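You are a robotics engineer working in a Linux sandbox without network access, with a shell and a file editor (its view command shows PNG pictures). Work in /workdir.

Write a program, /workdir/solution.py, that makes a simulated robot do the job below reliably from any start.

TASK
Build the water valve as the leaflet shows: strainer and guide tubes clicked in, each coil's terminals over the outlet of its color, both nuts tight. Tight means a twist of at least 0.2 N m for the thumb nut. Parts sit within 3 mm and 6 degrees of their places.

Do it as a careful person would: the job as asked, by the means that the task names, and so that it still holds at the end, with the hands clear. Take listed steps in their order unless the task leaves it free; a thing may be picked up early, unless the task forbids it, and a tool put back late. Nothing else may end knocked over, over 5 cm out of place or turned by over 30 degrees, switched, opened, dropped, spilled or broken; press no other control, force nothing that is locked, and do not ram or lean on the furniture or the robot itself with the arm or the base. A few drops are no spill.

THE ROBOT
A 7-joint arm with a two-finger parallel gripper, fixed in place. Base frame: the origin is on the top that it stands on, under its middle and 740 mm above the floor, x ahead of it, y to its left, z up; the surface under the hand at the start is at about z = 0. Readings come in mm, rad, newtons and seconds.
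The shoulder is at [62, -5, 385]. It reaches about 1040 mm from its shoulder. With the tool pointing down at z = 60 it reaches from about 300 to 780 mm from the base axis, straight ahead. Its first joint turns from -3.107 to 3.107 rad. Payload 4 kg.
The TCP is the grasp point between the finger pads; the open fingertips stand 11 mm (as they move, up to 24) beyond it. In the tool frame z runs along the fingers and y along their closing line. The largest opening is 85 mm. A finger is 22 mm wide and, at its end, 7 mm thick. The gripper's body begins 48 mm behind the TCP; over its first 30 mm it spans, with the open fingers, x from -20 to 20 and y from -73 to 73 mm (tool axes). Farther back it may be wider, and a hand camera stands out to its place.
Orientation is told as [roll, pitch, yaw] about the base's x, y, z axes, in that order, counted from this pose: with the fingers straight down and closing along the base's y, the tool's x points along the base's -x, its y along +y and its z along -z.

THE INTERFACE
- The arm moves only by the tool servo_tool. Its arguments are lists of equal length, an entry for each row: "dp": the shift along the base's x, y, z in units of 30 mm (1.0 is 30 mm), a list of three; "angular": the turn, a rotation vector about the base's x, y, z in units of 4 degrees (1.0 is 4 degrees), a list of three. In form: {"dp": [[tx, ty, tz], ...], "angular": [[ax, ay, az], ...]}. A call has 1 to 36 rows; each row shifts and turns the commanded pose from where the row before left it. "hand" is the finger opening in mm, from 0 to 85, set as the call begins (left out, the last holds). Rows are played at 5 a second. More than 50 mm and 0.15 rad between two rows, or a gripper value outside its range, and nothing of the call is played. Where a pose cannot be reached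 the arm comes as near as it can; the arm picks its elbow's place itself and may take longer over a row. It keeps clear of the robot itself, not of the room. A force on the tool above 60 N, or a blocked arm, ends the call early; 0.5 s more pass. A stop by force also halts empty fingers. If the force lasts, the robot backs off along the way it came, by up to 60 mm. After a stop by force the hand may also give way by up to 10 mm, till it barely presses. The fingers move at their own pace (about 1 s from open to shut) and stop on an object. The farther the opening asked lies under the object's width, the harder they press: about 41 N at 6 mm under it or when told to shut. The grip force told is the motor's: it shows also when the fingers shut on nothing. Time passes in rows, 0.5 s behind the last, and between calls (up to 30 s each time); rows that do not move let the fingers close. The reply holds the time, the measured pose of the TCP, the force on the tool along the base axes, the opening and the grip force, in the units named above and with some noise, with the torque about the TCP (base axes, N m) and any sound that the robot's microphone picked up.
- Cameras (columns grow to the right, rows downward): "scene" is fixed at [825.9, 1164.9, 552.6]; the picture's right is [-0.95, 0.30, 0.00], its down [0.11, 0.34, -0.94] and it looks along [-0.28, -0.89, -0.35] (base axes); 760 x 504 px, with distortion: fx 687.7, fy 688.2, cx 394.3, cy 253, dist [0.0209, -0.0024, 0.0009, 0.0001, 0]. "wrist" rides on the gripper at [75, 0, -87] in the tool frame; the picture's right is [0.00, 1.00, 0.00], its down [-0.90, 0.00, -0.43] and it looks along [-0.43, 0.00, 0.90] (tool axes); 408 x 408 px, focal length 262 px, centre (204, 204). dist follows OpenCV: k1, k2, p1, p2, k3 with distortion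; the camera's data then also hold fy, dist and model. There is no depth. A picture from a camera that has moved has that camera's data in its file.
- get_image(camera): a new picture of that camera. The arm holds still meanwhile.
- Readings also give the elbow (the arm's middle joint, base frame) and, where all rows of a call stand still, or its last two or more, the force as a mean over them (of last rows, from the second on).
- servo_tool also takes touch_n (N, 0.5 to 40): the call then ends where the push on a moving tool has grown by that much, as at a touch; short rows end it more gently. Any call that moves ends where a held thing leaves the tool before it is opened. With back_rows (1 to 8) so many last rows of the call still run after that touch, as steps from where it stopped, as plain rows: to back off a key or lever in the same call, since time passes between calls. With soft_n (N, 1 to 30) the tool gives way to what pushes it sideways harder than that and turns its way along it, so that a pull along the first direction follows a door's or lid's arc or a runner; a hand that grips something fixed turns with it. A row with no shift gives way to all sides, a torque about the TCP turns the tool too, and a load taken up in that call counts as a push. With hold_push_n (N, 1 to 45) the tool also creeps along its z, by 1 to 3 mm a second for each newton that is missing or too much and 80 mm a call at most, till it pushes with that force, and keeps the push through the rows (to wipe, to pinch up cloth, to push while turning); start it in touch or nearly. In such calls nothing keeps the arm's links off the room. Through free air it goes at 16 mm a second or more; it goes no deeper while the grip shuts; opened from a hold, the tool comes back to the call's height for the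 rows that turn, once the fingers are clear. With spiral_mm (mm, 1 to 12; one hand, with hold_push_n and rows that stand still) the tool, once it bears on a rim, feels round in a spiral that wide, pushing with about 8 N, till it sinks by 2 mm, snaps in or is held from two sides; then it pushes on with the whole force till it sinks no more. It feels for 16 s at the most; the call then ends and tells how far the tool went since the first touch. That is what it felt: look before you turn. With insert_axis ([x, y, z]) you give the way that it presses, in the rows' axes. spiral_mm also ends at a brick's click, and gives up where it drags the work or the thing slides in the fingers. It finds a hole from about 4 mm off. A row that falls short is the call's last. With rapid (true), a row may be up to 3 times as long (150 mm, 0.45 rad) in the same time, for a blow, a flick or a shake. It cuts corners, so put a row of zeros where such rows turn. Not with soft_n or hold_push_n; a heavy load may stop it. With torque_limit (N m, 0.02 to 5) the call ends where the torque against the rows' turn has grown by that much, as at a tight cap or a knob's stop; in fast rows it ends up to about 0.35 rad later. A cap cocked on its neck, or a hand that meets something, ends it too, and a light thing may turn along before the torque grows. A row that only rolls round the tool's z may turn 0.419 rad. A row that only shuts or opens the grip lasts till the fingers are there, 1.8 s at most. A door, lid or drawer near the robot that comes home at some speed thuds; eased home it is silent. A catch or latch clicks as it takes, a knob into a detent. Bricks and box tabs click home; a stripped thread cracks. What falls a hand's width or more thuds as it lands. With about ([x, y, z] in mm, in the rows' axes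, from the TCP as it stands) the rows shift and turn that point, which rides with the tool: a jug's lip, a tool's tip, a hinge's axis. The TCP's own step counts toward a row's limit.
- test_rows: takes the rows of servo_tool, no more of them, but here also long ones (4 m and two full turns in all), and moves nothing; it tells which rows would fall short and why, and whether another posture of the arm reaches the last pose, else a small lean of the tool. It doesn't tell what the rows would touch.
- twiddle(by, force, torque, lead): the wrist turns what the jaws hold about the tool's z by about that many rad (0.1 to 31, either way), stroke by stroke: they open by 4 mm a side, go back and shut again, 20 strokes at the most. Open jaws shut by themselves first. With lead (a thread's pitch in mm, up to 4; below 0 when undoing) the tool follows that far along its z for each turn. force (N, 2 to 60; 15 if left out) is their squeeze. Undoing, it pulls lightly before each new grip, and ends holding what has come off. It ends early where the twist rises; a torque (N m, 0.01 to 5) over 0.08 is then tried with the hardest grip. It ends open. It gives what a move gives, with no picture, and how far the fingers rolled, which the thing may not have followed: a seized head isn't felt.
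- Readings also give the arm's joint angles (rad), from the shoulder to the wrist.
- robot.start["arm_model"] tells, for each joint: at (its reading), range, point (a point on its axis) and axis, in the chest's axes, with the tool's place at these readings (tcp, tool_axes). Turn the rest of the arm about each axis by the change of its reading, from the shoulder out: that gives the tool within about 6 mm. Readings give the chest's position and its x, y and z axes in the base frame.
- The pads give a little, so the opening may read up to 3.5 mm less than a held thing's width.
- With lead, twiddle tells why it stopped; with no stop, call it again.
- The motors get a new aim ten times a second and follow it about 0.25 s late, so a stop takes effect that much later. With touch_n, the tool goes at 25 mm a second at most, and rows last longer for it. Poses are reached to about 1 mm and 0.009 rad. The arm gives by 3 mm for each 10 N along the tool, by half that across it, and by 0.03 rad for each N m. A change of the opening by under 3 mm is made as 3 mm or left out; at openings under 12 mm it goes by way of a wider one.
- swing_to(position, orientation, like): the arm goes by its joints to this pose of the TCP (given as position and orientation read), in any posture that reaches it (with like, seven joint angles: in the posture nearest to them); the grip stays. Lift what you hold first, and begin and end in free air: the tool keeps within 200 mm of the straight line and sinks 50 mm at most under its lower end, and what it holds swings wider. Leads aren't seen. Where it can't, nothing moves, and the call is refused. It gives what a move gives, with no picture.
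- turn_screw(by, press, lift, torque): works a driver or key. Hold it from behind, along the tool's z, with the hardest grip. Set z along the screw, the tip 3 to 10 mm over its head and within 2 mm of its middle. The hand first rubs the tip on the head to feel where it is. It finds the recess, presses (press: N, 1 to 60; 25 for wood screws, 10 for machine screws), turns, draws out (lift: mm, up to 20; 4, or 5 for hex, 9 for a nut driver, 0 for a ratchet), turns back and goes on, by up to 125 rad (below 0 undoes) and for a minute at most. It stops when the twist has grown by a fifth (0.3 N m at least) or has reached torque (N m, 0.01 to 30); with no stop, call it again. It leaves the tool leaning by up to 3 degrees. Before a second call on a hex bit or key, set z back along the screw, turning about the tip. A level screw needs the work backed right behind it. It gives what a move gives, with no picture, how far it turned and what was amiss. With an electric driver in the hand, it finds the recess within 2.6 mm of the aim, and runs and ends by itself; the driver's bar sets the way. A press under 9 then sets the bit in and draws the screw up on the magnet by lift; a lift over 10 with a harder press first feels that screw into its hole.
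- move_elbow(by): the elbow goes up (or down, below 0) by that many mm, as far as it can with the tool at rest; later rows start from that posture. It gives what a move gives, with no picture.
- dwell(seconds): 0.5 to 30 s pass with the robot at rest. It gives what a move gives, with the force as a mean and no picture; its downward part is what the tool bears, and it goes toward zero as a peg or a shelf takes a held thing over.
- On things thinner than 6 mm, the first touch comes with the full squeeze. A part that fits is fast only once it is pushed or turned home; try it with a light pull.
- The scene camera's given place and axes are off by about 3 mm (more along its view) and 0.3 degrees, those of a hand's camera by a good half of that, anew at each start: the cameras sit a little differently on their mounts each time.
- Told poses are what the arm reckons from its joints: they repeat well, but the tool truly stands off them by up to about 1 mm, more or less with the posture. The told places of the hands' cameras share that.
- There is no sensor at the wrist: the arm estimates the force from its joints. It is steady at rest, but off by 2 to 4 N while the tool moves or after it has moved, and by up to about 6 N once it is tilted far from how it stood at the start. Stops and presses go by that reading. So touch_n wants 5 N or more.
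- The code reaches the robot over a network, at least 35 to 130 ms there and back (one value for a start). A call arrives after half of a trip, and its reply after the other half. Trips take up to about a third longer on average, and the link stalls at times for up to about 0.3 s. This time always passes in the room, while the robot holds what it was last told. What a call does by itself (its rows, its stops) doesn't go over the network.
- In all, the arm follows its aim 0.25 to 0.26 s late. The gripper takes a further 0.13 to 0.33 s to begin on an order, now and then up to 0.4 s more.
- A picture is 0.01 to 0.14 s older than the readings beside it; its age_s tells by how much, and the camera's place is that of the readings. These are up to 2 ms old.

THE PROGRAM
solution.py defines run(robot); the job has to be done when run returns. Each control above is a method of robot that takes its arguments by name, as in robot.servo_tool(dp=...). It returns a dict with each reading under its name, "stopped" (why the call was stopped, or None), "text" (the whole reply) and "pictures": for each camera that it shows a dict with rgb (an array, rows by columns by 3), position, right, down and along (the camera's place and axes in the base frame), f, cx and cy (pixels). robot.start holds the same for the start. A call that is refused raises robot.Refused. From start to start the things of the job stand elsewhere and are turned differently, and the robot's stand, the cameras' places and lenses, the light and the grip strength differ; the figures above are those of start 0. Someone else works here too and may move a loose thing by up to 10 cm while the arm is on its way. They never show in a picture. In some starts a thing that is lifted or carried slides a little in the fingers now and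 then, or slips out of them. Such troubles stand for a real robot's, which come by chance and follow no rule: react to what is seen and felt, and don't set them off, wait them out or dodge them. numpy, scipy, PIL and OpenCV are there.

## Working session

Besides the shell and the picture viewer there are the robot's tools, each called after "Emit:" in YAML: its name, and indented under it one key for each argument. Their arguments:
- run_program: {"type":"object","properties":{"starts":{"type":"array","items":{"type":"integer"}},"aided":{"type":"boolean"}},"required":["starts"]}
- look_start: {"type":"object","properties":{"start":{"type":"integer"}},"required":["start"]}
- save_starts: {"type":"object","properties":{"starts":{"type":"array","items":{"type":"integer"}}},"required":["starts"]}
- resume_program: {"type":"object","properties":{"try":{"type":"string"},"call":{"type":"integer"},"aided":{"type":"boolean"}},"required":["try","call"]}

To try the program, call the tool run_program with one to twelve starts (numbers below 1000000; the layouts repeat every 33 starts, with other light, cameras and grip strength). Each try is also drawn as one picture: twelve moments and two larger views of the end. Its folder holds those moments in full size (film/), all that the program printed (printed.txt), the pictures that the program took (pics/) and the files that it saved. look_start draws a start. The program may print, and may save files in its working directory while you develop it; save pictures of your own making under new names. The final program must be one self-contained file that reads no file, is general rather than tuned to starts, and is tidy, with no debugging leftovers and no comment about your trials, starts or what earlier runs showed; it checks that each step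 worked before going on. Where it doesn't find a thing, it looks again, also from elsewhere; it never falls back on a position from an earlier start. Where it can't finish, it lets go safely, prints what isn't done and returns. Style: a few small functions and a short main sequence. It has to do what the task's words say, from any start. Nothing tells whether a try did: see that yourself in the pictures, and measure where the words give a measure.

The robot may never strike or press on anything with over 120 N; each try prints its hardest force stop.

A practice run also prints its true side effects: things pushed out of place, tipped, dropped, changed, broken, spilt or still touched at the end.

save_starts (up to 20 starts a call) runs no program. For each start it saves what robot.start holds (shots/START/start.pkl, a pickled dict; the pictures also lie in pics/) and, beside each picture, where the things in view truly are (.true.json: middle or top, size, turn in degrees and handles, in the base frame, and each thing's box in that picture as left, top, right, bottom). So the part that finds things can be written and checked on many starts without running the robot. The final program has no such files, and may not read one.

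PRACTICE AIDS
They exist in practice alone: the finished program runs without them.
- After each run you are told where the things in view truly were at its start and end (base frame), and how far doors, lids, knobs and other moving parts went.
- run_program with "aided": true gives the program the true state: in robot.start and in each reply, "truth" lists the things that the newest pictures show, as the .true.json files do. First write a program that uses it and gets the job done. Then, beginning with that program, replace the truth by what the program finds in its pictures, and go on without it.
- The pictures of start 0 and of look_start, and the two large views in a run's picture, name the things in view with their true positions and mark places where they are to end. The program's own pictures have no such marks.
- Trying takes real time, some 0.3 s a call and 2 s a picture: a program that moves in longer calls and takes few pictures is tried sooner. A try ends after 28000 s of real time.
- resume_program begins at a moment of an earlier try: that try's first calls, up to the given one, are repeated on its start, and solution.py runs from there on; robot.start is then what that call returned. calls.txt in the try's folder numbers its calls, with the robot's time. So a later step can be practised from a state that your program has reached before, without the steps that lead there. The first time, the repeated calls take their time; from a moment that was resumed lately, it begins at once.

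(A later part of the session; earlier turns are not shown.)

```bash
cd /workdir; cat src/10_geometry.py src/15_models.py
```

```text
"""Builds the three-way water valve of the leaflet.

Every thing is described by a few rings and boxes. The same shapes are matched to the edges and colours in the
pictures to find the things, and are used to keep the hand clear of them. Lengths are in mm, angles in rad,
and a pose is a 4 x 4 matrix.
"""
import collections
import contextlib
import copy
import functools
import heapq
import itertools

import cv2
import numpy as np
from scipy.spatial.transform import Rotation

# ---------------------------------------------------------------- poses

X, Y, Z = np.eye(3)
inv, norm, rad = np.linalg.inv, np.linalg.norm, np.radians


def unit(v):
    return v / np.maximum(norm(v, axis=-1, keepdims=True), 1e-9)


def wrap(angle):
    return (angle + np.pi) % (2 * np.pi) - np.pi


def shift(x=0.0, y=0.0, z=0.0):
    pose = np.eye(4)
    pose[:3, 3] = x, y, z
    return pose


def turn(rotation_vector):
    pose = np.eye(4)
    pose[:3, :3] = cv2.Rodrigues(np.asarray(rotation_vector, float))[0]
    return pose


def apply(pose, points):
    return np.asarray(points, float) @ pose[:3, :3].T + pose[:3, 3]


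def rotation_between(start, end):
    return Rotation.from_matrix(end[:3, :3] @ start[:3, :3].T).as_rotvec()


def ramp(value, zero, one):
    return np.clip((value - zero) / (one - zero), 0, 1)


def heading(vector):
    return np.arctan2(vector[1], vector[0])


def spread(low, high, step):
    """The middles of equal pieces of an interval, each about `step` long."""
    count = max(1, round((high - low) / step))
    return low + (np.arange(count) + 0.5) * (high - low) / count


# ---------------------------------------------------------------- shapes

class Ring:
    """A tube about the z axis of `pose`; with no bore it is a cylinder."""

    def __init__(self, radius, low, high, paint=None, bore=0.0, pose=np.eye(4), rims="TBt"):
        self.radius, self.low, self.high, self.paint, self.bore = radius, low, high, paint, bore
        self.pose, self.back, self.rims = pose, inv(pose), rims
        self.hull = np.vstack([self.circle(radius, z, max(3, radius / 4))[0] for z in (low, high)])

    def circle(self, radius, z, step):
        angle = spread(0, 2 * np.pi, min(step / radius, 0.8))
        out = np.stack([np.cos(angle), np.sin(angle), 0 * angle], 1)
        return out * radius + Z * z, np.cross(Z, out)

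    def edges(self, eye, step):
        """Points and directions on the rims (T, B: top and bottom; t, b: those of the bore) and the outline."""
        rims = {"T": (self.radius, self.high), "B": (self.radius, self.low),
                "t": (self.bore, self.high), "b": (self.bore, self.low)}
        found = [self.circle(*rims[key], step) for key in self.rims if rims[key][0]]
        away = norm(eye[:2])
        if away > self.radius and self.high - self.low > 3:
            z = spread(self.low, self.high, step)[:, None]
            for angle in heading(eye) + np.arccos(self.radius / away) * np.array([-1, 1]):
                found.append((self.radius * np.array([np.cos(angle), np.sin(angle), 0]) + Z * z, Z + 0 * z))
        return found

    def surface(self, step):
        faces = [(r, z) for r in spread(self.bore, self.radius, step) for z in (self.low, self.high)]
        side = [(self.radius, z) for z in spread(self.low, self.high, step)]
        return np.vstack([self.circle(r, z, step)[0] for r, z in faces + side])

    def distance(self, p):
        gap = np.stack([norm(p[..., :2], axis=-1) - self.radius, np.maximum(self.low - p[..., 2], p[..., 2] - self.high)])
        return norm(np.maximum(gap, 0), axis=0) + np.minimum(gap.max(0), 0)

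    def hides(self, eye, p, skin=0.2):
        ray = eye - p + 1e-9
        ends = (np.array([[self.low + skin], [self.high - skin]]) - p[:, 2]) / ray[:, 2]
        square, middle = (ray[:, :2] ** 2).sum(1), (p[:, :2] * ray[:, :2]).sum(1)
        half = np.sqrt(np.maximum(middle ** 2 - square * ((p[:, :2] ** 2).sum(1) - (self.radius - skin) ** 2), 0))
        enter = np.maximum(np.maximum(ends.min(0), (-middle - half) / square), 0)
        leave = np.minimum(np.minimum(ends.max(0), (-middle + half) / square), 1)
        widest = np.maximum(*(norm(p[:, :2] + ray[:, :2] * t[:, None], axis=1) for t in (enter, leave)))
        return (enter < leave) & (widest > self.bore + skin if self.bore else True)


class Box:
    """A box along the axes of `pose`, with round holes (x, y, radius) in its top."""

    def __init__(self, xs, ys, zs, paint=None, pose=np.eye(4), holes=()):
        self.ends = np.array([xs, ys, zs], float).T
        self.paint, self.pose, self.back, self.holes = paint, pose, inv(pose), holes
        steps = np.array([step for step in itertools.product(np.linspace(0, 1, 7), repeat=3)
                          if np.isin(step, (0, 1)).sum() >= 2])
        self.hull = self.ends[0] + steps * (self.ends[1] - self.ends[0])

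    def edges(self, eye, step):
        found = []
        for axis in range(3):
            run = spread(*self.ends[:, axis], step)
            sides = [[run] if i == axis else self.ends[:, i] for i in range(3)]
            thin = self.ends[1, 2] - self.ends[0, 2] <= 3
            if thin and axis == 2:
                continue
            if thin:
                sides[2] = sides[2][1:]
            for corner in itertools.product(*sides):
                found.append((np.stack(np.broadcast_arrays(*corner), 1), np.tile(np.eye(3)[axis], (len(run), 1))))
        for x, y, radius in self.holes:
            points, directions = Ring(radius, 0, 0).circle(radius, self.ends[1, 2], step)
            found.append((points + (x, y, 0), directions))
        return found

    def surface(self, step):
        runs = [spread(*self.ends[:, i], step) for i in range(3)]
        faces = [np.meshgrid(*[self.ends[:, i] if i == axis else runs[i] for i in range(3)]) for axis in range(3)]
        return np.vstack([np.stack(face, -1).reshape(-1, 3) for face in faces])

    def distance(self, p):
        gap = np.maximum(self.ends[0] - p, p - self.ends[1])
        return norm(np.maximum(gap, 0), axis=-1) + np.minimum(gap.max(-1), 0)

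    def hides(self, eye, p, skin=0.2):
        ends = (self.ends[:, None] + np.array([skin, -skin])[:, None, None] - p) / (eye - p + 1e-9)
        return np.maximum(ends.min(0).max(1), 0) < np.minimum(ends.max(0).min(1), 1)


class Shape:
    """A rigid body of rings and boxes. Its methods work in its own frame."""

    def __init__(self, *pieces, grain=3.0):
        self.pieces = pieces
        self.skin = np.vstack([apply(piece.pose, np.vstack([piece.surface(grain), piece.hull])) for piece in pieces])
        low, high = self.skin.min(0) - 1, self.skin.max(0) + 1
        self.bounds, self.middle = Box(*zip(low, high)), Z * (low + high) / 2
        self.size = norm(self.skin - self.middle, axis=1).max()
        painted = [(piece.paint, apply(piece.pose, piece.surface(grain * 0.6))) for piece in pieces if piece.paint]
        self.paints = [(paint, points[::len(points) // 200 + 1]) for paint, points in painted]

    def gap(self, points, enough=30.0):
        """How far the nearest of the points lies outside, up to `enough`."""
        near = points[self.bounds.distance(points) < enough]
        return min(piece.distance(apply(piece.back, near)).min(initial=enough) for piece in self.pieces) if len(near) else enough

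    def hides(self, eye, points):
        hidden = self.bounds.hides(eye, points)
        if hidden.any():
            both = np.vstack([eye, points[hidden]])
            local = [apply(piece.back, both) for piece in self.pieces]
            hidden[hidden] = np.any([piece.hides(p[0], p[1:]) for piece, p in zip(self.pieces, local)], axis=0)
        return hidden

    def outline(self, eye, step):
        """Points and directions of the edges that the eye sees."""
        found = [(apply(piece.pose, points), directions @ piece.pose[:3, :3].T)
                 for piece in self.pieces for points, directions in piece.edges(apply(piece.back, eye), step)]
        points, directions = (np.vstack(column) for column in zip(*found))
        seen = ~self.hides(eye, points)
        return points[seen], directions[seen]


class Thing:
    """A shape at a pose in the base frame, with its match in the last close picture and the evidence of all."""

    def __init__(self, kind, pose):
        self.kind, self.shape, self.pose = kind, SHAPES[kind], pose
        self.score = self.evidence = 0.0

    @property
    def middle(self):
        return apply(self.pose, self.shape.middle)

    @property
    def skin(self):
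        return apply(self.pose, self.shape.skin)

    @property
    def tilt(self):
        return np.arccos(np.clip(self.pose[2, 2], -1, 1))

    def moved(self, offset, rotation=0 * Z):
        """The thing shifted, and turned about its middle."""
        return Thing(self.kind, shift(*self.middle + offset) @ turn(rotation) @ shift(*-self.middle) @ self.pose)

    def hides(self, eye, points):
        back = inv(self.pose)
        return self.shape.hides(apply(back, eye), apply(back, points))


def clearance(points, things, enough=30.0, table=False):
    """How far the points keep from the things, and if asked from the table, up to `enough`."""
    least = min(enough, points[:, 2].min() + 4) if table else enough
    for thing in things:
        offsets = points - thing.middle
        near = np.einsum("ij,ij->i", offsets, offsets) < (thing.shape.size + enough) ** 2
        if near.any():
            least = min(least, thing.shape.gap(apply(inv(thing.pose), points[near]), enough))
    return least


# ---------------------------------------------------------------- the things

# The valve's frame lies on the table under the middle seat: x runs along the seats, y towards the inlet.
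SEATS = {"blue": -46.0, "green": 0.0, "brown": 46.0}
STUDS = (-84.0, 84.0)
INLET = (0.0, 52.0)


def valve_shape():
    pieces = [Box((-99.5, 99.5), (-49.5, 69.5), (0, 3)), Box((-67.7, 67.7), (-19.7, 19.7), (3, 28)),
              Ring(14, 3, 34, "brass", 9.5, shift(*INLET), "Tt"),
              Ring(7.5, -40, -19, None, 0, shift(0, 0, 15) @ turn(X * rad(90)), "")]
    for colour, x in SEATS.items():
        outlet = shift(x, 0, 15) @ turn(X * rad(90))
        pieces += [Ring(17.6, 28, 35, None, 12.4, shift(x)), Ring(4.4, 28, 30, None, 0, shift(x), "T"),
                   Ring(7, 19, 35, None, 0, outlet, ""), Ring(8.1, 35, 41, colour, 0, outlet)]
    for x in STUDS:
        pieces += [Ring(5.5, 3, 76, None, 0, shift(x), "T"), Ring(2.9, 76, 96, None, 0, shift(x), ""),
                   Box(sorted(np.sign(x) * np.array([99.5, 122])), (-11.7, 11.7), (0, 3))]
    return Shape(*pieces)


def coil_shape(colour):
    """The terminals point along -y."""
    return Shape(Ring(14.6, 0, 14.7, colour, 7.7, rims="Bb"), Ring(15, 14.7, 23.3, None, 7.7, rims="B"),
                 Ring(14.9, 23.3, 27.5, colour, 7.7), Box((-9, 9), (-22.2, -11), (1.5, 11.7), colour),
                 Box((-7.8, -1.2), (-30.3, -22.2), (6, 7)), Box((1.2, 7.8), (-30.3, -22.2), (6, 7)))


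# A part's frame lies under its axis, with z up as it sits in the valve.
SHAPES = {
    "strainer": Shape(Ring(8.5, 0, 14, None, rims="B"), Ring(12.8, 14, 17, "red"), Ring(8.2, 17, 28, "red", 4.7)),
    "diaphragm": Shape(Ring(12, 0, 2, "black"), Ring(7.8, 2, 15, "white", 5.5)),
    "plunger": Shape(Ring(4.75, 0, 2.3, "black", rims="B"), Ring(4.75, 2.3, 32), Ring(3.3, 32, 34, "white", rims="T")),
    "tube": Shape(Ring(11.7, 0, 3.8, "white", 8.5, rims="Bb"), Ring(17, 3.8, 7.5, "white", 8.5, rims="TB"),
                  Ring(11.5, 7.5, 16, "white", rims="T"), Ring(7.2, 16, 49.5)),
    **{colour + " coil": coil_shape(colour) for colour in SEATS},
    "yoke": Shape(Box((-98, 98), (-14.7, 14.7), (0, 2.5), "white",
                      holes=[(x, 0, 8.4) for x in SEATS.values()] + [(x, 0, 3.8) for x in STUDS]),
                  Box((-40, 40), (-14.7, -13), (2.5, 14)), Box((-40, 40), (13, 14.7), (2.5, 14))),
    "nut": Shape(Ring(6, 0, 6.2, "brass", 3.3, rims="Bb"), Ring(12.1, 6.2, 17.2, "brass", 3.3)),
    "valve": valve_shape(),
    "holder": Shape(Box((-90, 90), (-22.5, 22.5), (0, 4.5), "white"), Ring(13, 4.5, 16, None, 9.5, shift(67.5)),
                    *[Ring(9, 4.5, 16, None, 5.5, shift(x)) for x in (-67.5, -22.5, 22.5)]),
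    "leaflet": Shape(Box((-210, 210), (0, 300), (-3, 0), "white", turn(X * rad(62))), grain=20),
    "prop": Shape(Box((-205, 205), (30, 195), (0, 50)), Box((-205, 205), (75, 165), (50, 135)), grain=50),
    "wall": Shape(Box((-1500, 1500), (195, 700), (0, 1000)), grain=250),
    "stand": Shape(Box((-88, 124), (-134, 219), (68, 106)), Ring(108, 0, 68), grain=50),
    "mast": Shape(Ring(58, 100, 1500, pose=shift(-53, 167)), grain=100),
}

DOWN = np.diag([-1.0, 1, -1, 1])
HAND = Shape(Ring(39, -190, -97), Ring(50, -350, -190),
             Box((-58, -35), (-16, 16), (-118, -79)), Box((35, 78), (-48, 48), (-166, -134)),
             Box((60, 95), (-16, 16), (-119, -81)), Box((35, 60), (-6, 6), (-128, -104)), grain=12)


def fingertip(width):
    """How far beyond the TCP the fingers end at this opening."""
    return np.sqrt(57 ** 2 - (width / 2 - 6) ** 2) - 32.8


@functools.cache
def fingers(width):
    """The pads, the links behind them and the palm, in the tool's frame."""
    tip, pad = fingertip(width), width / 2
    spans = [(11, pad, pad + 6.5, tip - 37.5, tip), (11, pad + 6.5, pad + 14, tip - 40, tip - 6),
             (14, pad + 1, pad + 19, tip - 58, tip - 35), (14, pad + 1, pad + 33, tip - 62, tip - 43),
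             (20, pad * 0.6, pad + 16, tip - 75, tip - 53), (14, 30, 62 + pad / 4, -96, tip - 60)]
    return Shape(*[Box((-x, x), sorted((side * inner, side * outer)), (back, front))
                   for x, inner, outer, back, front in spans for side in (-1, 1)],
                 Box((-20, 20), (-42, 42), (-100, -47)), grain=6)


def hand_skin(width):
    return np.vstack([fingers(round(width)).skin, HAND.skin])


# `least` is the match in a picture that speaks for a part. `tilts` are those of its axis at which it can rest, in degrees:
# upright, on its side, and others. Only the first `usual` ones are looked for as long as no such part has fallen.
Part = collections.namedtuple("Part", "count paint least tilts usual")
PARTS = {**{colour + " coil": Part(1, colour, 0.36, (0, 90, 180), 1) for colour in SEATS},
         "strainer": Part(1, "red", 0.36, (0, 110, 73, 180), 2), "nut": Part(2, "brass", 0.36, (0, 90, 45, 180), 1),
         "tube": Part(3, "white", 0.33, (0, 103, 36, 180), 2), "yoke": Part(1, "white", 0.4, (0,), 1),
         "holder": Part(1, "white", 0.45, (0,), 1), "diaphragm": Part(3, "white", 0.5, (0, 30, 108, 180), 1),
         "plunger": Part(3, None, 0.38, (0, 90), 2)}
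CLEAR = 0.45  # a match that leaves no doubt

# Where the pads may take a part: its width there, the stretch of its axis that is so wide, and the height that the
# pads must stay above. A part goes into the valve by its first hold.
Hold = collections.namedtuple("Hold", "width low high above", defaults=[-99])
HOLDS = {**{colour + " coil": [Hold(30, 0, 27.5, 15), Hold(30, 0, 27.5)] for colour in SEATS},
         "strainer": [Hold(16.4, 17, 28, 18.5), Hold(25.6, 14, 17)],
         "diaphragm": [Hold(15.6, 2, 15, 8), Hold(15.6, 2, 15, 3.5), Hold(24, 0, 2)],
         "plunger": [Hold(9.5, 0, 32, 20), Hold(9.5, 0, 32, 26.5), Hold(9.5, 0, 32)],
         "tube": [Hold(14.4, 16, 49.5, 18), Hold(34, 3.8, 7.5)],
         "yoke": [Hold(29.4, 0, 14, 3), Hold(29.4, 0, 14)], "nut": [Hold(24.2, 6.2, 17.2, 4), Hold(24.2, 6.2, 17.2)]}

# The leaflet's steps: each part, its place in the valve's frame, and how far above that it is still clear.
Step = collections.namedtuple("Step", "kind place entry")
STEPS = [Step("strainer", (*INLET, 20.5), 13.5), *[Step("diaphragm", (x, 0, 30.3), 4.7) for x in SEATS.values()],
         *[Step("plunger", (x, 0, 37), 8.5) for x in SEATS.values()],
         *[Step("tube", (x, 0, 32.4), 39) for x in SEATS.values()],
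         *[Step(colour + " coil", (x, 0, 48.3), 34) for colour, x in SEATS.items()],
         Step("yoke", (0, 0, 77), 19), *[Step("nut", (x, 0, 79.5), 16.5) for x in STUDS]]

# A light push leaves these parts so far above their places; they are then pressed or screwed home.
PROUD = {"strainer": 5, "tube": 3, "nut": 6}
TIGHT = 0.35  # N m
```

```bash
cd /workdir; cat src/20_vision.py src/30_arm.py
```

```text
# ---------------------------------------------------------------- pictures

class Camera:
    """A pinhole camera; `free` is 1 where the hand is not in the way."""

    def __init__(self, picture):
        self.focal = np.array([picture["f"], picture.get("fy", picture["f"])])
        self.centre = np.array([picture["cx"], picture["cy"]]) - 0.5
        axes = np.array([picture[name] for name in ("right", "down", "along")]).T
        self.pose = shift(*picture["position"]) @ turn(Rotation.from_matrix(axes).as_rotvec())
        self.free = np.ones(picture["rgb"].shape[:2], np.float32)

    @property
    def eye(self):
        return self.pose[:3, 3]

    def at(self, pose):
        moved = copy.copy(self)
        moved.pose = pose
        return moved

    def project(self, points):
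        local = (points - self.eye) @ self.pose[:3, :3]
        return local[..., :2] / np.maximum(local[..., 2:], 1) * self.focal + self.centre

    def ground(self, pixels, z):
        """Where the rays through these pixels meet the height z."""
        flat = (np.asarray(pixels, float) - self.centre) / self.focal
        rays = np.concatenate([flat, np.ones_like(flat[..., :1])], -1) @ self.pose[:3, :3].T
        return self.eye + rays * (z - self.eye[2]) / np.minimum(rays[..., 2:], -1e-3)

    def pixel_size(self, point):
        return norm(point - self.eye, axis=-1) / self.focal[0]

    def cover(self, image, pieces, pose, border=2):
        """Blanks what these pieces of a shape cover in the image."""
        for piece in pieces:
            corners = apply(pose @ piece.pose, piece.hull)
            corners = corners[(corners - self.eye) @ self.pose[:3, 2] > 15]
            if len(corners):
                hull = cv2.convexHull(self.project(corners).round().astype(np.int32))
                cv2.fillConvexPoly(image, hull, 0)
                cv2.polylines(image, [hull], True, 0, 2 * border)

    def sees(self, points, others=()):
        seen = sample(self.free, self.project(points)) > 0.9
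        for other in others:
            if seen.any():
                seen[seen] = ~other.hides(self.eye, points[seen])
        return seen


class View(Camera):
    """A picture with its camera."""

    def __init__(self, picture):
        super().__init__(picture)
        self.rgb = picture["rgb"].astype(np.float32)
        if "dist" in picture:
            lens = np.array([[self.focal[0], 0, self.centre[0]], [0, self.focal[1], self.centre[1]], [0, 0, 1]])
            self.rgb = cv2.undistort(self.rgb, lens, np.asarray(picture["dist"], float))
        self.smooth = cv2.GaussianBlur(self.rgb, (0, 0), 0.6)
        level = np.log(self.smooth + 8)
        self.chroma = level[..., ::2] - level[..., 1:2]
        self.fields, self.paints = {}, {}

    def tell_paints(self, wood):
        """How well each pixel's colour goes with each paint. `wood` is the table's chroma in this camera."""
        red, blue = (self.chroma - wood).transpose(2, 0, 1)
        warm = red + 0.48 * blue
        light = (self.smooth[..., 1] + 8) / (cv2.medianBlur(self.rgb[..., 1].astype(np.uint8), 51) + 8.0)
        paints = {"red": ramp(warm, 0.25, 0.45),
                  "brown": ramp(warm, 0.04, 0.12) * ramp(warm, 0.5, 0.38) * ramp(blue, -0.4, -0.25),
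                  "green": ramp(warm, -0.08, -0.2) * ramp(red, -0.05, -0.15) * ramp(blue, 0.25, 0.15),
                  "blue": ramp(blue, 0.35, 0.45),
                  "brass": ramp(blue, -0.17, -0.32) * ramp(red, -0.22, -0.12) * ramp(warm, 0.15, 0.05),
                  "white": ramp(blue, 0.05, 0.17) * ramp(blue, 0.48, 0.38) * ramp(abs(warm), 0.14, 0.07),
                  "black": ramp(light, 0.85, 0.55) * ramp(abs(warm), 0.2, 0.1)}
        self.paints = {name: paint.astype(np.float32) for name, paint in paints.items()}

    def edge_field(self, blur):
        """Each pixel's edge as the cosine and sine of twice its direction, near 0 where there is no sharp edge."""
        if not self.fields:
            dx, dy = (cv2.Scharr(np.log(self.smooth + 30), -1, *order, scale=1 / 32) for order in ((1, 0), (0, 1)))
            shading = sum((cv2.GaussianBlur(slope, (0, 0), 3.5) ** 2).sum(2) for slope in (dx, dy))
            xx, yy, xy = (dx * dx).sum(2), (dy * dy).sum(2), (dx * dy).sum(2)
            sharp = ramp(shading / (xx + yy + 1e-9), 0.7, 0.25) * self.free / (xx + yy + 0.035 ** 2)
            self.fields[0] = np.dstack([(yy - xx) * sharp, -2 * xy * sharp])
        if blur not in self.fields:
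            self.fields[blur] = cv2.GaussianBlur(self.fields[0], (0, 0), blur)
        return self.fields[blur]

    def without(self, things, covers=()):
        """The view with the edges of these things taken out of its edge field, but for those behind the covers."""
        field, expected = self.edge_field(0), np.zeros_like(self.edge_field(0))
        for thing in things:
            if self.sees(thing.skin[::20]).any():
                others = [other for other in (*things, *covers) if other is not thing]
                points, along, _ = seen_edges(thing, self, others, 1.5)
                pixels = self.project(apply(thing.pose, points)).round().astype(int)
                for near in itertools.product((-1, 0, 1), repeat=2):
                    columns, rows = np.clip(pixels + near, 0, np.array(field.shape[1::-1]) - 1).T
                    expected[rows, columns] = doubled(along)
        rest = self.at(self.pose)
        rest.fields = {0: field - expected * np.maximum((field * expected).sum(2, keepdims=True), 0)}
        return rest


def doubled(along):
    """The cosine and sine of twice the angle of these directions."""
    return np.stack([along[:, 0] ** 2 - along[:, 1] ** 2, 2 * along[:, 0] * along[:, 1]], 1)


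def sample(image, pixels):
    if not pixels.size:
        return np.zeros(pixels.shape[:-1] + image.shape[2:])
    grid = np.asarray(pixels, np.float32).reshape(-1, pixels.shape[-2], 2)
    return cv2.remap(image, grid, None, cv2.INTER_LINEAR).reshape(pixels.shape[:-1] + image.shape[2:])


def blobs(mask, least=3):
    _, _, stats, centres = cv2.connectedComponentsWithStats(mask.astype(np.uint8))
    return centres[1:][stats[1:, cv2.CC_STAT_AREA] >= least]


def seen_edges(thing, view, others, spacing):
    """The thing's edge points (own frame) that nothing hides, their directions in the picture, and their share."""
    step = spacing * view.pixel_size(thing.middle)
    points, directions = thing.shape.outline(apply(inv(thing.pose), view.eye), step)
    placed = apply(thing.pose, points)
    along = view.project(apply(thing.pose, points + 0.01 * directions)) - view.project(placed)
    seen = view.sees(placed, others)
    return points[seen], unit(along[seen]), seen.mean()


def edge_scores(thing, view, others=(), shifts=np.zeros((1, 3)), blur=0, spacing=2.0):
    """How well the thing's edges lie on the picture's for each shift, and the share and the number of them seen."""
    points, along, share = seen_edges(thing, view, others, spacing)
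    if len(points) < 6:
        return np.zeros(len(shifts)), 0.0, 0
    placed, wanted = apply(thing.pose, points), doubled(along).ravel()
    sums = [sample(view.edge_field(blur), view.project(placed + some[:, None])).reshape(len(some), -1) @ wanted
            for some in np.array_split(shifts, len(shifts) // 150 + 1)]
    return np.concatenate(sums) / len(points), share, len(points)


def square(reach, step):
    run = np.arange(-round(reach / step), round(reach / step) + 1) * step
    return np.array([(x, y, 0.0) for x in run for y in run])


def nearest_edges(view, pixels, across, reach):
    """How far across each point the clearest near edge lies in the picture, and how clear it is."""
    run = np.arange(-reach - 0.75, reach + 0.76, 0.25)
    line = pixels[:, None] + across[:, None] * run[:, None]
    beside = (across @ [[0, 1], [-1, 0]])[:, None]
    values = sum(sample(view.smooth, line + k * beside) for k in (-1, 0, 1)) / 3
    slope, run = norm(values[:, 4:] - values[:, :-4], axis=2), run[3:-3]
    before, here, after = slope[:, :-2], slope[:, 1:-1], slope[:, 2:]
    worth = ((here >= before) & (here > after)) * np.sqrt(here) * np.exp(-(run / reach) ** 2)
    best = np.arange(len(pixels)), worth.argmax(1)
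    between = (before - after)[best] / np.minimum((before - 2 * here + after)[best], -1e-6) / 2
    strength = here[best] / (values.mean((1, 2)) + 30)
    return run[best[1]] + 0.25 * between, (worth[best] > 0) * strength ** 2 / (strength ** 2 + 0.08 ** 2)


def slack(x=0.0, y=0.0, z=0.0, roll=0.0, pitch=0.0, yaw=0.0):
    """The ways in which a pose may be off, and by how much: one shift and turn to a row. Angles are in degrees."""
    rows = np.diag([x, y, z, rad(roll), rad(pitch), rad(yaw)])
    return rows[rows.any(1)]


def refine(thing, views, play, others=(), reaches=(3, 2, 1.5, 1.5), mount=slack(), spacing=2.0):
    """Moves a thing, within its `play`, till its edges lie on the pictures'.

    The camera may be off on its `mount`, too. Returns the thing and the camera's true pose in its told frame.
    """
    def moved(amounts):
        own, camera = amounts[:len(play)] @ play, amounts[len(play):] @ mount
        return thing.moved(own[:3], own[3:]), shift(*camera[:3]) @ turn(camera[3:])

    amounts = np.zeros(len(play) + len(mount))
    for reach in reaches:
        (now, offset), rows = moved(amounts), []
        nudged = [moved(amounts + step) for step in 0.01 * np.eye(len(amounts))]
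        for view in views:
            camera = view.at(view.pose @ offset)
            points, along, _ = seen_edges(now, camera, others, spacing)
            if len(points) >= 6:
                across, pixels = along @ [[0, 1], [-1, 0]], camera.project(apply(now.pose, points))
                slopes = [((view.at(view.pose @ nudge).project(apply(other.pose, points)) - pixels) * across).sum(1)
                          for other, nudge in nudged]
                rows.append(np.column_stack([*nearest_edges(view, pixels, across, reach), np.transpose(slopes) / 0.01]))
        if not rows:
            break
        table, step = np.vstack(rows), 0 * amounts
        gaps, clear, slopes = table[:, 0], table[:, 1], table[:, 2:]
        for _ in range(8):
            weighted = slopes.T * clear / (1 + ((gaps - slopes @ step) * 2.5 / reach) ** 2) ** 2
            step = np.linalg.solve(weighted @ slopes + np.eye(len(amounts)), weighted @ gaps - amounts)
        amounts += step
    return moved(amounts)


# ---------------------------------------------------------------- the arm

class Trouble(Exception):
    """Something did not work, and may be tried again."""


class Hopeless(Exception):
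    """The job can't be finished."""


def line(start, goal, step=40.0):
    """Poses along a straight line, one row apart."""
    way, rotation = goal[:3, 3] - start[:3, 3], rotation_between(start, goal)
    count = int(max(norm(way) / step, norm(rotation) / 0.13)) + 1
    return [shift(*start[:3, 3] + way * t) @ turn(rotation * t) @ shift(*-start[:3, 3]) @ start
            for t in np.arange(1, count + 1) / count]


def raised(pose, height):
    return shift(z=height) @ pose


def lean_of(tool):
    return np.arccos(np.clip(-tool[2, 2], -1, 1))


class Joints:
    """Foretells what the arm's joints do."""

    def __init__(self, start):
        model, chest = start["arm_model"], np.array(start["chest position"])
        self.points, self.axes = model["point"] + chest, unit(np.array(model["axis"]))
        self.zero, self.limits = np.array(model["at"]), np.array(model["range"])
        self.tool = shift(*model["tcp"] + chest) @ turn(Rotation.from_matrix(model["tool_axes"]).inv().as_rotvec())
        self.shoulder = np.append(self.points[0, :2], self.points[1, 2])
        self.wrist = apply(inv(self.tool), self.points[5])
        self.barred = []

    def forward(self, angles):
        """The tool's pose, and a point and the axis of each joint."""
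        pose, points, axes = np.eye(4), [], []
        for point, axis, angle in zip(self.points, self.axes, angles - self.zero):
            points.append(pose[:3, :3] @ point + pose[:3, 3])
            axes.append(pose[:3, :3] @ axis)
            hinge = turn(axis * angle)
            hinge[:3, 3] = point - hinge[:3, :3] @ point
            pose = pose @ hinge
        return pose @ self.tool, np.array(points), np.array(axes)

    def stretch(self, pose):
        return norm(apply(pose, self.wrist) - self.shoulder)

    def within_reach(self, pose):
        return 249 < self.stretch(pose) < 726

    def column(self, pose, height):
        """Poses one row apart from this one up to a height, drawn aside where the arm's reach calls for it."""
        poses = []
        for lift in np.linspace(0, height - pose[2, 3], int((height - pose[2, 3]) / 25) + 2)[1:]:
            x, y, z = apply(pose, self.wrist) + Z * lift - self.shoulder
            radius = np.sqrt(np.clip(x * x + y * y, 249 ** 2 - z * z, 726 ** 2 - z * z))
            poses.append(shift(*np.array([x, y]) * (radius / np.hypot(x, y) - 1), lift) @ pose)
        return poses

    def rough(self, pose):
        """A first guess of the joint angles for a pose."""
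        bearing = heading(apply(pose, self.wrist) - self.shoulder)
        upright = turn(unit(np.cross(Z, pose[:3, 2])) * lean_of(pose)) @ pose
        return np.array([bearing, 0.7, 0, 1.7, 0, 0.7, wrap(heading(upright[:3, 0]) - bearing)])

    def correct(self, angles, goal, ease=np.ones(7), wish=np.zeros(7)):
        """A step of the joints toward the goal, as like `wish` as may be, and how far off the goal was."""
        pose, points, axes = self.forward(angles)
        slopes = np.hstack([np.cross(axes, pose[:3, 3] - points) / 300, axes])
        error = np.append((goal[:3, 3] - pose[:3, 3]) / 300, rotation_between(pose, goal))
        eased = slopes * ease[:, None]
        return wish + eased @ np.linalg.solve(slopes.T @ eased + 1e-4 * np.eye(6), error - wish @ slopes), norm(error)

    def posture(self, goal, things):
        """Joint angles for a pose, with the elbow up and swung aside no more than the things call for; or None."""
        angles, twists = self.rough(goal), np.array([0, 0, 1, 0, 1, 0, 0])
        for swivel in np.outer([0, -0.4, -0.8, -1.2, -1.8], np.eye(7)[2]):
            for _ in range(25):
                step, error = self.correct(angles, goal, 9 - 8 * twists, 0.4 * (swivel - angles) * twists)
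                angles = wrap(angles + step / max(1, 2 * abs(step).max()))
                if abs(step).max() < 0.003:
                    break
            if error > 0.01 or not self.allows(angles, 0.12):
                break
            if self.link_room(angles, things) > 10:
                return angles
        return None

    def allows(self, angles, margin=0.02):
        margins = np.where(np.arange(7) == 3, 0.005, margin)
        return ((angles > self.limits[:, 0] + margins) & (angles < self.limits[:, 1] - margins)).all()

    def follow(self, angles, path):
        """The angles after the tool has gone along the path; None if it can't."""
        for goal in path if angles is not None else ():
            for _ in range(3):
                step, error = self.correct(angles, goal)
                angles = angles + step
            if error > 0.01 or not self.allows(angles):
                return None
        return angles

    def link_room(self, angles, things):
        """How far the upper arm and the forearm keep from the things, as far as it matters."""
        shoulder, elbow, wrist = self.forward(angles)[1][[1, 3, 5]]
        return clearance(np.vstack([np.linspace(shoulder, elbow, 12), np.linspace(elbow, wrist, 9)]), things, 80) - 65

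    def swings(self, first, last, skin, things, room):
        """The postures at which to halt on the joints' straight way, so that no swing bulges; None if it isn't clear."""
        count = 12 * int(max(abs(last - first) / (0.7, 0.7, 0.7, 0.7, 1.5, 1, 3)) + 1)
        postures, places, least = np.linspace(first, last, count + 1), [], min(0, self.link_room(first, things) - 2)
        for angles in postures:
            pose = self.forward(angles)[0]
            places.append(pose[:3, 3])
            if clearance(apply(pose, skin), things, table=True) < room or self.link_room(angles, things) < least:
                return None
        for stride in (count, count // 2, count // 3, count // 4):
            legs = [np.array(places[start:start + stride + 1]) for start in range(0, count, stride)]
            if all(norm(np.cross(leg - leg[0], unit(leg[-1] - leg[0])), axis=1).max() < 150
                   and leg[:, 2].min() > leg[[0, -1], 2].min() - 35 for leg in legs):
                return postures[stride::stride]
        return None

    def is_barred(self, goal):
        """Whether the arm has already failed to get to such a pose."""
        return any(norm(goal[:3, 3] - pose[:3, 3]) < 15 and norm(rotation_between(goal, pose)) < 0.15 for pose in self.barred)

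    def plan(self, start, angles, goal, skin, things):
        """A clear way for a hand with this skin: rows up, swings across and rows down. None if there is none."""
        for height in () if self.is_barred(goal) else (0, 110, 150, 200, 260, 340):
            rise = self.column(start, height) if height > start[2, 3] else []
            over, *sink = *self.column(goal, max(height, goal[2, 3] + 10))[::-1], goal
            up = rise[-1] if rise else start
            room = min(clearance(apply(pose, skin), things, 26, table=True) for pose in (up, over)) - 2
            first, last = (self.follow(angles, rise), self.posture(over, things)) if room > 10 else (None, None)
            end = self.follow(last, sink)
            if (first is not None and end is not None and self.link_room(end, things) > 0
                    and all(clearance(apply(pose, skin), things) > 0 for pose in rise + sink)):
                halts = self.swings(first, last, skin, things, room)
                if halts is not None:
                    return Way(rise, [(self.forward(halt)[0], halt) for halt in halts[:-1]] + [(over, last)], sink, end)
        return None

    def glide(self, start, angles, goal, skin, things):
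        """A way of gentle rows alone that is no higher than the things under it call for. None if there is none."""
        last = None if self.is_barred(goal) else self.posture(goal, things)
        if last is None:
            return None
        count = int(max(norm(goal[:3, 3] - start[:3, 3]) / 22, abs(last - angles).max() / 0.1)) + 1
        track = [start, *(self.forward(between)[0] for between in np.linspace(angles, last, count + 1)[1:-1]), goal]
        needs = []
        for pose in track:
            points = apply(pose, skin)
            least = max(CARRY_HEIGHT - points[:, 2].min(), 0 if pose is start or pose is goal else -np.inf)
            lifts = (lift for lift in least + np.arange(0, 170, 8) if clearance(points + Z * lift, things, 13) > 12)
            needs.append(pose[2, 3] + next(lifts, np.inf))
            if needs[-1] == np.inf:
                return None
        rows_apart = np.maximum(abs(np.subtract.outer(range(count + 1), range(count + 1))) - 1, 0)
        heights = (np.array(needs) - 15 * rows_apart).max(1)
        stations = [start, *(raised(pose, height - pose[2, 3]) for pose, height in zip(track, heights)), goal]
        path = [pose for one, other in itertools.pairwise(stations) for pose in line(one, other, 28)]
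        end = self.follow(angles, path)
        if end is None or abs(end - last).max() > 0.7 or self.link_room(end, things) < 0:
            return None
        return Way([], [], path, end)


# Rows up, swings to poses with their postures, the remaining rows, and the joint angles at the end.
Way = collections.namedtuple("Way", "rise swings rows angles")
CARRY_HEIGHT = 38  # above all loose parts


class Arm:
    """The robot with its latest readings. `load` is the kind of part that it holds, and the grip."""

    def __init__(self, robot):
        self.robot, self.reading, self.joints = robot, robot.start, Joints(robot.start)
        self.eye = apply(inv(self.pose), robot.start["pictures"]["wrist"]["position"])
        self.offset, self.wood = np.eye(4), None
        self.heard, self.load, self.dropped = "", None, None

    @property
    def pose(self):
        rotation = Rotation.from_euler("xyz", self.reading["orientation"]).as_rotvec()
        return shift(*self.reading["position"]) @ turn(rotation) @ DOWN

    @property
    def width(self):
        return self.reading["width"]

    @property
    def angles(self):
        return np.array(self.reading["joint angles"])

    @property
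    def holds(self):
        return self.reading["finger_force"] > 1.5

    @property
    def held(self):
        kind, grip = self.load
        return Thing(kind, self.pose @ inv(grip.tool))

    def call(self, control, **arguments):
        try:
            self.reading = getattr(self.robot, control)(**arguments)
        except self.robot.Refused as refusal:
            raise Trouble(f"{control} was refused: {refusal}") from refusal
        self.heard += self.reading["text"]
        if self.load and ("left the tool" in self.reading["text"] or not self.holds):
            self.dropped, self.load = self.held, None
            raise Trouble(f"the {self.dropped.kind} slipped out of the fingers")
        return self.reading["stopped"]

    def play(self, path, start=None, **options):
        """Moves through the poses, one to a row, as from `start` or else from where it is. Gives why it was stopped."""
        steps = list(zip([self.pose if start is None else start, *path], path))
        return self.call("servo_tool", dp=[((b[:3, 3] - a[:3, 3]) / 30).tolist() for a, b in steps],
                         angular=[(rotation_between(a, b) / rad(4)).tolist() for a, b in steps], **options)

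    def move(self, goal, **options):
        return self.play(line(self.pose, goal), **options)

    def set_fingers(self, width):
        self.move(self.pose, hand=float(width))

    def press(self, force, **options):
        """Pushes straight down with this force, and takes the push off again."""
        self.play([self.pose] * 6, hold_push_n=force, insert_axis=[0, 0, -1], **options)
        for _ in range(3):
            if self.reading["ft_force"][2] > 6:
                self.move(raised(self.pose, 0.25 * self.reading["ft_force"][2]))

    def expect(self, pose, stopped):
        if stopped or norm(self.pose[:3, 3] - pose[:3, 3]) > 6 or norm(rotation_between(self.pose, pose)) > 0.06:
            raise Trouble(f"the hand did not get where it was sent ({stopped or 'it fell short'})")

    def plan(self, goal, skin, things):
        return self.joints.plan(self.pose, self.angles, goal, skin, things)

    def swing(self, pose, angles, splits=2):
        """Goes by the joints to a pose with this posture, in shorter legs where a long one is refused."""
        orientation = Rotation.from_matrix((pose @ DOWN)[:3, :3]).as_euler("xyz").tolist()
        try:
            self.expect(pose, self.call("swing_to", position=pose[:3, 3].tolist(), orientation=orientation, like=angles.tolist()))
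        except Trouble as trouble:
            if not splits or not isinstance(trouble.__cause__, self.robot.Refused):
                raise
            halfway = (self.angles + angles) / 2
            self.swing(self.joints.forward(halfway)[0], halfway, splits - 1)
            self.swing(pose, angles, splits - 1)

    def travel(self, way, hand=None):
        """Goes the planned way. The fingers narrow to `hand` as it begins, or widen to it as it ends."""
        if way is None:
            raise Trouble("there is no clear way for the hand")
        opening = {"hand": float(hand)} if hand else {}
        narrows = hand and hand < self.width - 3
        if way.rise or narrows:
            rows = way.rise or [self.pose]
            self.expect(rows[-1], self.play(rows, **opening if narrows else {}))
        try:
            for pose, angles in way.swings:
                self.swing(pose, angles)
            for first in range(0, len(way.rows), 36):
                rows = way.rows[first:first + 36]
                self.expect(rows[-1], self.play(rows, **opening))
        except Trouble:
            self.joints.barred += [] if self.dropped else way.rows[-1:]
            raise

    def rise(self, height):
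        if height > self.pose[2, 3]:
            self.play(self.joints.column(self.pose, height))

    def view(self, picture=None):
        view = View(picture or self.robot.get_image(camera="wrist")["pictures"]["wrist"])
        view.pose = view.pose @ self.offset
        view.cover(view.free, fingers(round(self.width)).pieces, self.pose)
        if self.wood is not None:
            view.tell_paints(self.wood)
        return view
```

```bash
cd /workdir; cat src/40_find.py
```

```text
# ---------------------------------------------------------------- finding things

def best_shifts(guesses, view, shifts, others=(), blur=1.0, spacing=3.0):
    """The guesses, each shifted to where its edges lie best on the picture's; those that explain most come first."""
    tried = []
    for guess in guesses:
        scores, _, count = edge_scores(guess, view, others, apply(turn(Z * heading(guess.pose[:, 0])), shifts), blur, spacing)
        offset = apply(turn(Z * heading(guess.pose[:, 0])), shifts[scores.argmax()])
        tried.append(((scores.max() - 0.15) * count, guess.moved(offset)))
    return [thing for gain, thing in sorted(tried, key=lambda entry: -entry[0]) if gain > 0]


def clearest(things, view, play):
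    """Refines the things and gives the one that fits best, if it fits well."""
    fitted = [refine(thing, [view], play)[0] for thing in things]
    rated = [(np.sqrt(share) * scores[0], thing) for thing in fitted for scores, share, _ in [edge_scores(thing, view)]]
    score, thing = max(rated, key=lambda entry: entry[0], default=(0, None))
    return thing if score > 0.3 else None


def find_valve(view):
    """Tries the valve's body at every blue or green spot, taking that for one of its outlets."""
    red, green, blue = np.log(view.smooth + 20).transpose(2, 0, 1)
    masks = {"green": green - np.maximum(red, blue) > 0.08, "blue": (blue - red > 0.4) & (blue > green)}
    guesses = [Thing("valve", shift(*spot[:2]) @ turn(Z * yaw) @ shift(-SEATS[colour], 39))
               for colour, mask in masks.items() for spot in view.ground(blobs(mask), 17) if 150 < norm(spot[:2]) < 850
               for yaw in rad(np.arange(0, 360, 5))]
    facing = [guess for guess in guesses if guess.pose[:3, 1] @ unit(guess.pose[:3, 3]) > -0.1]
    return clearest(best_shifts(facing, view, square(9, 3))[:6], view, slack(10, 10, yaw=5))


def find_near(thing, view, reach, step, angle):
    """Looks for a large thing about a guess of its pose, so many mm and degrees to either side."""
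    guesses = [thing.moved(0, Z * yaw) for yaw in rad(np.arange(-angle, angle + 1, 2))]
    return clearest(best_shifts(guesses, view, square(reach, step), blur=1.2)[:2], view, slack(10, 10, yaw=5))


def toppled(part):
    """Whether it is a plunger on its side. Its bright end then mirrors the table, and only the black tip tells its way."""
    return part.kind == "plunger" and part.tilt > 1


def paint_score(part, view, others):
    """How well the picture has the part's colours where the part would show them."""
    shares = []
    for paint, points in part.shape.paints[:1 if toppled(part) else None]:
        points = apply(part.pose, points)
        points = points[view.sees(points, [part, *others])]
        if len(points) > 5:
            shares.append(sample(view.paints[paint], view.project(points)).mean())
    return np.mean(shares) if shares else 0.3


def match(part, view, others, leeway=0):
    """How well a part matches a picture, within some leeway, and how much that picture has to say about it."""
    size = view.pixel_size(part.middle)
    if size > 2.2 or not view.sees(apply(part.pose, part.shape.skin[::40])).any():
        return 0.0, 0.0
    shifts = square(leeway, 0.7 * size)
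    scores, share, _ = edge_scores(part, view, others, shifts)
    paint = paint_score(part.moved(shifts[scores.argmax()]), view, others)
    return scores.max() * (0.3 + 0.7 * ramp(paint, 0, 0.6)), ramp(share, 0.3, 1) ** 2 / max(size, 0.7) ** 2


@functools.cache
def resting(kind, tilt):
    """The part's pose as it rests over the origin with its axis tilted by so many degrees."""
    pose = turn(X * rad(tilt))
    lowest = apply(pose @ turn(Z * np.pi), SHAPES[kind].skin)[:, 2].min()
    return shift(*-apply(pose, SHAPES[kind].middle)[:2], -lowest) @ pose


def has_heading(part):
    return part.kind in ("yoke", "holder") or "coil" in part.kind or 0.1 < part.tilt < 3


def spots(view, kind, known, fallen):
    """Pixels, the likeliest first, with this colour and with edges in several directions, outside the known things."""
    free = view.free.copy()
    for thing in known:
        on_plate = thing.kind in ("valve", "holder") and SHAPES[kind].size < 25
        view.cover(free, thing.shape.pieces[int(on_plate):], thing.pose, 3)
    paints = {paint for paint, _ in SHAPES[kind].paints} if fallen and PARTS[kind].paint else {PARTS[kind].paint}
    colour = functools.reduce(np.maximum, (view.paints.get(paint, 1) for paint in paints))
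    field = view.edge_field(0) * (ramp(norm(view.edge_field(0), axis=2), 0.25, 0.6) * free)[..., None]
    size = 4 / view.pixel_size(view.ground(view.centre, 0))
    corner = cv2.GaussianBlur(norm(field, axis=2), (0, 0), size) - norm(cv2.GaussianBlur(field, (0, 0), size), axis=2)
    level = cv2.GaussianBlur(corner * free * colour, (0, 0), size)
    while level.max() > 0.025:
        pixel = cv2.minMaxLoc(level)[3]
        cv2.circle(level, pixel, round(5 * size), 0, -1)
        yield np.array(pixel)


def overlap(one, other):
    """Whether two things claim the same room. A doubtful one must also keep out of a larger loose one's bounds."""
    small, large = sorted((one, other), key=lambda thing: thing.shape.size)
    if norm(small.middle - large.middle) > small.shape.size + large.shape.size:
        return False
    doubtful = small.kind == large.kind or small.evidence < 0.25 and large.evidence > 0
    return (doubtful and large.shape.bounds.distance(apply(inv(large.pose), small.middle)) < 0
            or min(clearance(small.skin[::4], [large], 1), clearance(large.skin[::4], [small], 1)) < -2.5)


class Bench:
    """What is known of the things on the table."""

    def __init__(self, valve, leaflet):
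        self.valve, self.built, self.tight, self.loose = valve, {}, set(), []
        self.room = [leaflet, Thing("prop", leaflet.pose), Thing("wall", leaflet.pose),
                     Thing("stand", np.eye(4)), Thing("mast", np.eye(4))]
        self.guesses, self.views, self.fallen = [], [], set()
        # The field is watched in wide cells on the table and in small ones on the valve, which want a closer look.
        wide = apply(valve.pose, square(600, 40)) * (1, 1, 0) + Z * 15
        wide = np.array([cell for cell in wide[self.within(wide, 0.94)] if clearance(cell[None], self.room) > 10])
        small = apply(valve.pose, [(x, y, 0) for x in range(-108, 109, 18) for y in range(-54, 73, 18)])
        self.cells = np.vstack([wide, small + np.outer(self.floor(small) + 5, Z)])
        self.near = np.repeat([370, 240], [len(wide), len(small)])
        self.unseen = np.repeat([1, 0.25], [len(wide), len(small)])

    @property
    def assembly(self):
        return [self.valve, *self.built.values()]

    @property
    def things(self):
        return self.assembly + self.room + self.loose

    def within(self, points, share=1.0):
        """Whether points lie in the field about the valve in which parts are looked for, or in its inner share."""
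        return norm(apply(inv(self.valve.pose), points)[..., :2] / (560, 390), 4, axis=-1) < share

    def besides(self, part):
        return [thing for thing in self.things if thing is not part and (thing not in self.loose or not overlap(thing, part))]

    def floor(self, points):
        """The height of the table, the valve or the holder's plate under each of the points."""
        heights = np.zeros(len(points))
        for thing in self.assembly + [part for part in self.loose if part.kind == "holder"]:
            for piece in thing.shape.pieces[:1 if thing.kind == "holder" else None]:
                pose = thing.pose @ piece.pose
                z = apply(pose, piece.hull)[:, 2]
                over = piece.distance(apply(inv(pose), points * (1, 1, 0) + Z * z.mean())) <= 0
                heights = np.maximum(heights, over * z.max())
        return heights

    def coverage(self, camera):
        """How well a camera shows each cell of the field."""
        seen = camera.sees(self.cells, self.assembly + self.room)
        return seen * ramp(norm(self.cells - camera.eye, axis=1) / self.near, 1.45, 1)

    def weigh(self, part, view):
        score, weight = match(part, view, self.besides(part), leeway=3)
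        part.evidence = min(part.evidence + weight * (score - PARTS[part.kind].least), 0.6)
        return score

    def rests(self, view, kind, pixel):
        """The ways in which a part of this kind may rest at this pixel, but for its heading."""
        spec, heights = PARTS[kind], np.arange(0, 100 if kind in self.fallen else 5, 1.5)
        for tilt in spec.tilts[:None if kind in self.fallen else spec.usual]:
            rolls = np.linspace(76, 284, 7) if tilt == 90 and "coil" in kind else [0]
            parts = [Thing(kind, resting(kind, tilt) @ turn(Z * roll)) for roll in rad(rolls)]
            under = self.floor(view.ground(pixel, heights[:, None] + parts[0].middle[2])) * (kind != "holder")
            for floor in set(under[abs(under - heights) < 1].round()) or [0]:
                yield [part.moved((*view.ground(pixel, part.middle[2] + floor)[:2], floor)) for part in parts], floor

    def search(self, view, kind, pixel):
        """The best match near this pixel for each way in which a part of this kind may rest."""
        for parts, floor in self.rests(view, kind, pixel):
            size, others = view.pixel_size(parts[0].middle), self.assembly if kind in self.fallen else ()
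            others = [thing for thing in others if norm(thing.middle - parts[0].middle) < thing.shape.size + 30]
            if SHAPES[kind].size > 50:
                shifts = np.array([(x, y, 0) for x in np.arange(-96, 97, 4) for y in np.arange(-21, 22, 3)])
                guesses = [parts[0].moved(0, Z * yaw) for yaw in rad(np.arange(0, 180 if kind == "yoke" else 360, 4))]
                guesses = best_shifts(guesses, view, shifts, blur=1.5, spacing=7)[:3]
                guesses = best_shifts(guesses, view, square(3, size))
            else:
                yaws = rad(np.arange(0, 360 if has_heading(parts[0]) else 1, 15))
                guesses = [part.moved(0, Z * yaw) for part in parts for yaw in yaws]
                guesses = best_shifts(guesses, view, square(16, max(1.7 * size, 1.5)))
            for guess in guesses[:1]:
                step = (self.floor(guess.middle[None])[0] - floor) * (kind != "holder")
                guess = guess.moved(Z * step * (abs(step) < 5))
                yield refine(guess, [view], slack(4, 4, yaw=8 * has_heading(guess)), others)[0]

    def choose(self):
        """Keeps the guesses that explain most and leave each other room."""
        self.guesses = [guess for guess in self.guesses if guess.evidence > -0.3]
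        self.loose = []
        for guess in sorted(self.guesses, key=lambda guess: -guess.evidence * guess.shape.size):
            if guess.evidence > 0.01 and not any(overlap(guess, part) for part in self.loose):
                self.loose.append(guess)

    def missing(self, kind, evidence=0.2):
        return (PARTS[kind].count - sum(step.kind == kind for step in self.built)
                - sum(part.kind == kind and part.evidence > evidence for part in self.loose))

    def take_in(self, view):
        """Weighs what is known against a new picture, and looks for further parts in it."""
        view = view.without(self.assembly)
        self.views = self.views[-12:] + [view]
        self.unseen *= 0.2 ** self.coverage(view)
        scores = {guess: self.weigh(guess, view) for guess in self.guesses}
        self.choose()
        for kind in PARTS:
            fallen = kind in self.fallen
            known = [part for part in self.loose if part.evidence > 0.2 or scores.get(part, 1) > PARTS[part.kind].least + 0.1]
            known = [part for part in known if part.kind != "holder"] if fallen else known + self.assembly
            for pixel in itertools.islice(spots(view, kind, known + self.room, fallen), 12 * (self.missing(kind) > 0)):
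                place, fresh = view.ground(pixel, 12), [p for p in self.loose if p.kind == kind and p not in scores]
                if view.pixel_size(place) < 2 and self.within(place, 1 + 0.3 * fallen) and clearance(place[None], fresh, 20) > 15:
                    for part in self.search(view, kind, pixel):
                        if not any(overlap(part, thing) for thing in self.assembly + self.room):
                            self.consider(part, view)
            if fallen and self.missing(kind) > 0:
                self.try_seats(kind, view)

    def try_seats(self, kind, view):
        """Looks whether a part has fallen right into an empty place of its kind."""
        for step in STEPS:
            if step.kind == kind and step not in self.built:
                part = Thing(kind, raised(self.valve.pose @ shift(*step.place), PROUD.get(kind, 0)))
                guesses = [part.moved(0, Z * yaw) for yaw in rad(range(0, 360 if "coil" in kind else 1, 10))]
                for guess in best_shifts(guesses, view, square(1, 1), self.assembly)[:1]:
                    self.consider(guess, view)

    def consider(self, part, view):
        score, weight = match(part, view, self.besides(part))
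        if weight and score > PARTS[part.kind].least - 0.04:
            for earlier in self.views:
                self.weigh(part, earlier)
            self.guesses.append(part)
            self.choose()

    def forget(self, part):
        """Drops a part that leaves its place, and the pictures that show it there."""
        self.guesses = [guess for guess in self.guesses if guess is not part and not overlap(guess, part)]
        self.views = []
        self.choose()

    def lose(self, part):
        """Notes that a part is to be looked for about the place where it was."""
        self.forget(part)
        self.unseen += 3 * np.exp(-(norm((self.cells - part.middle)[:, :2], axis=1) / 130) ** 2)

    def add(self, part):
        part.evidence = 0.3
        self.guesses.append(part)
        self.choose()
```

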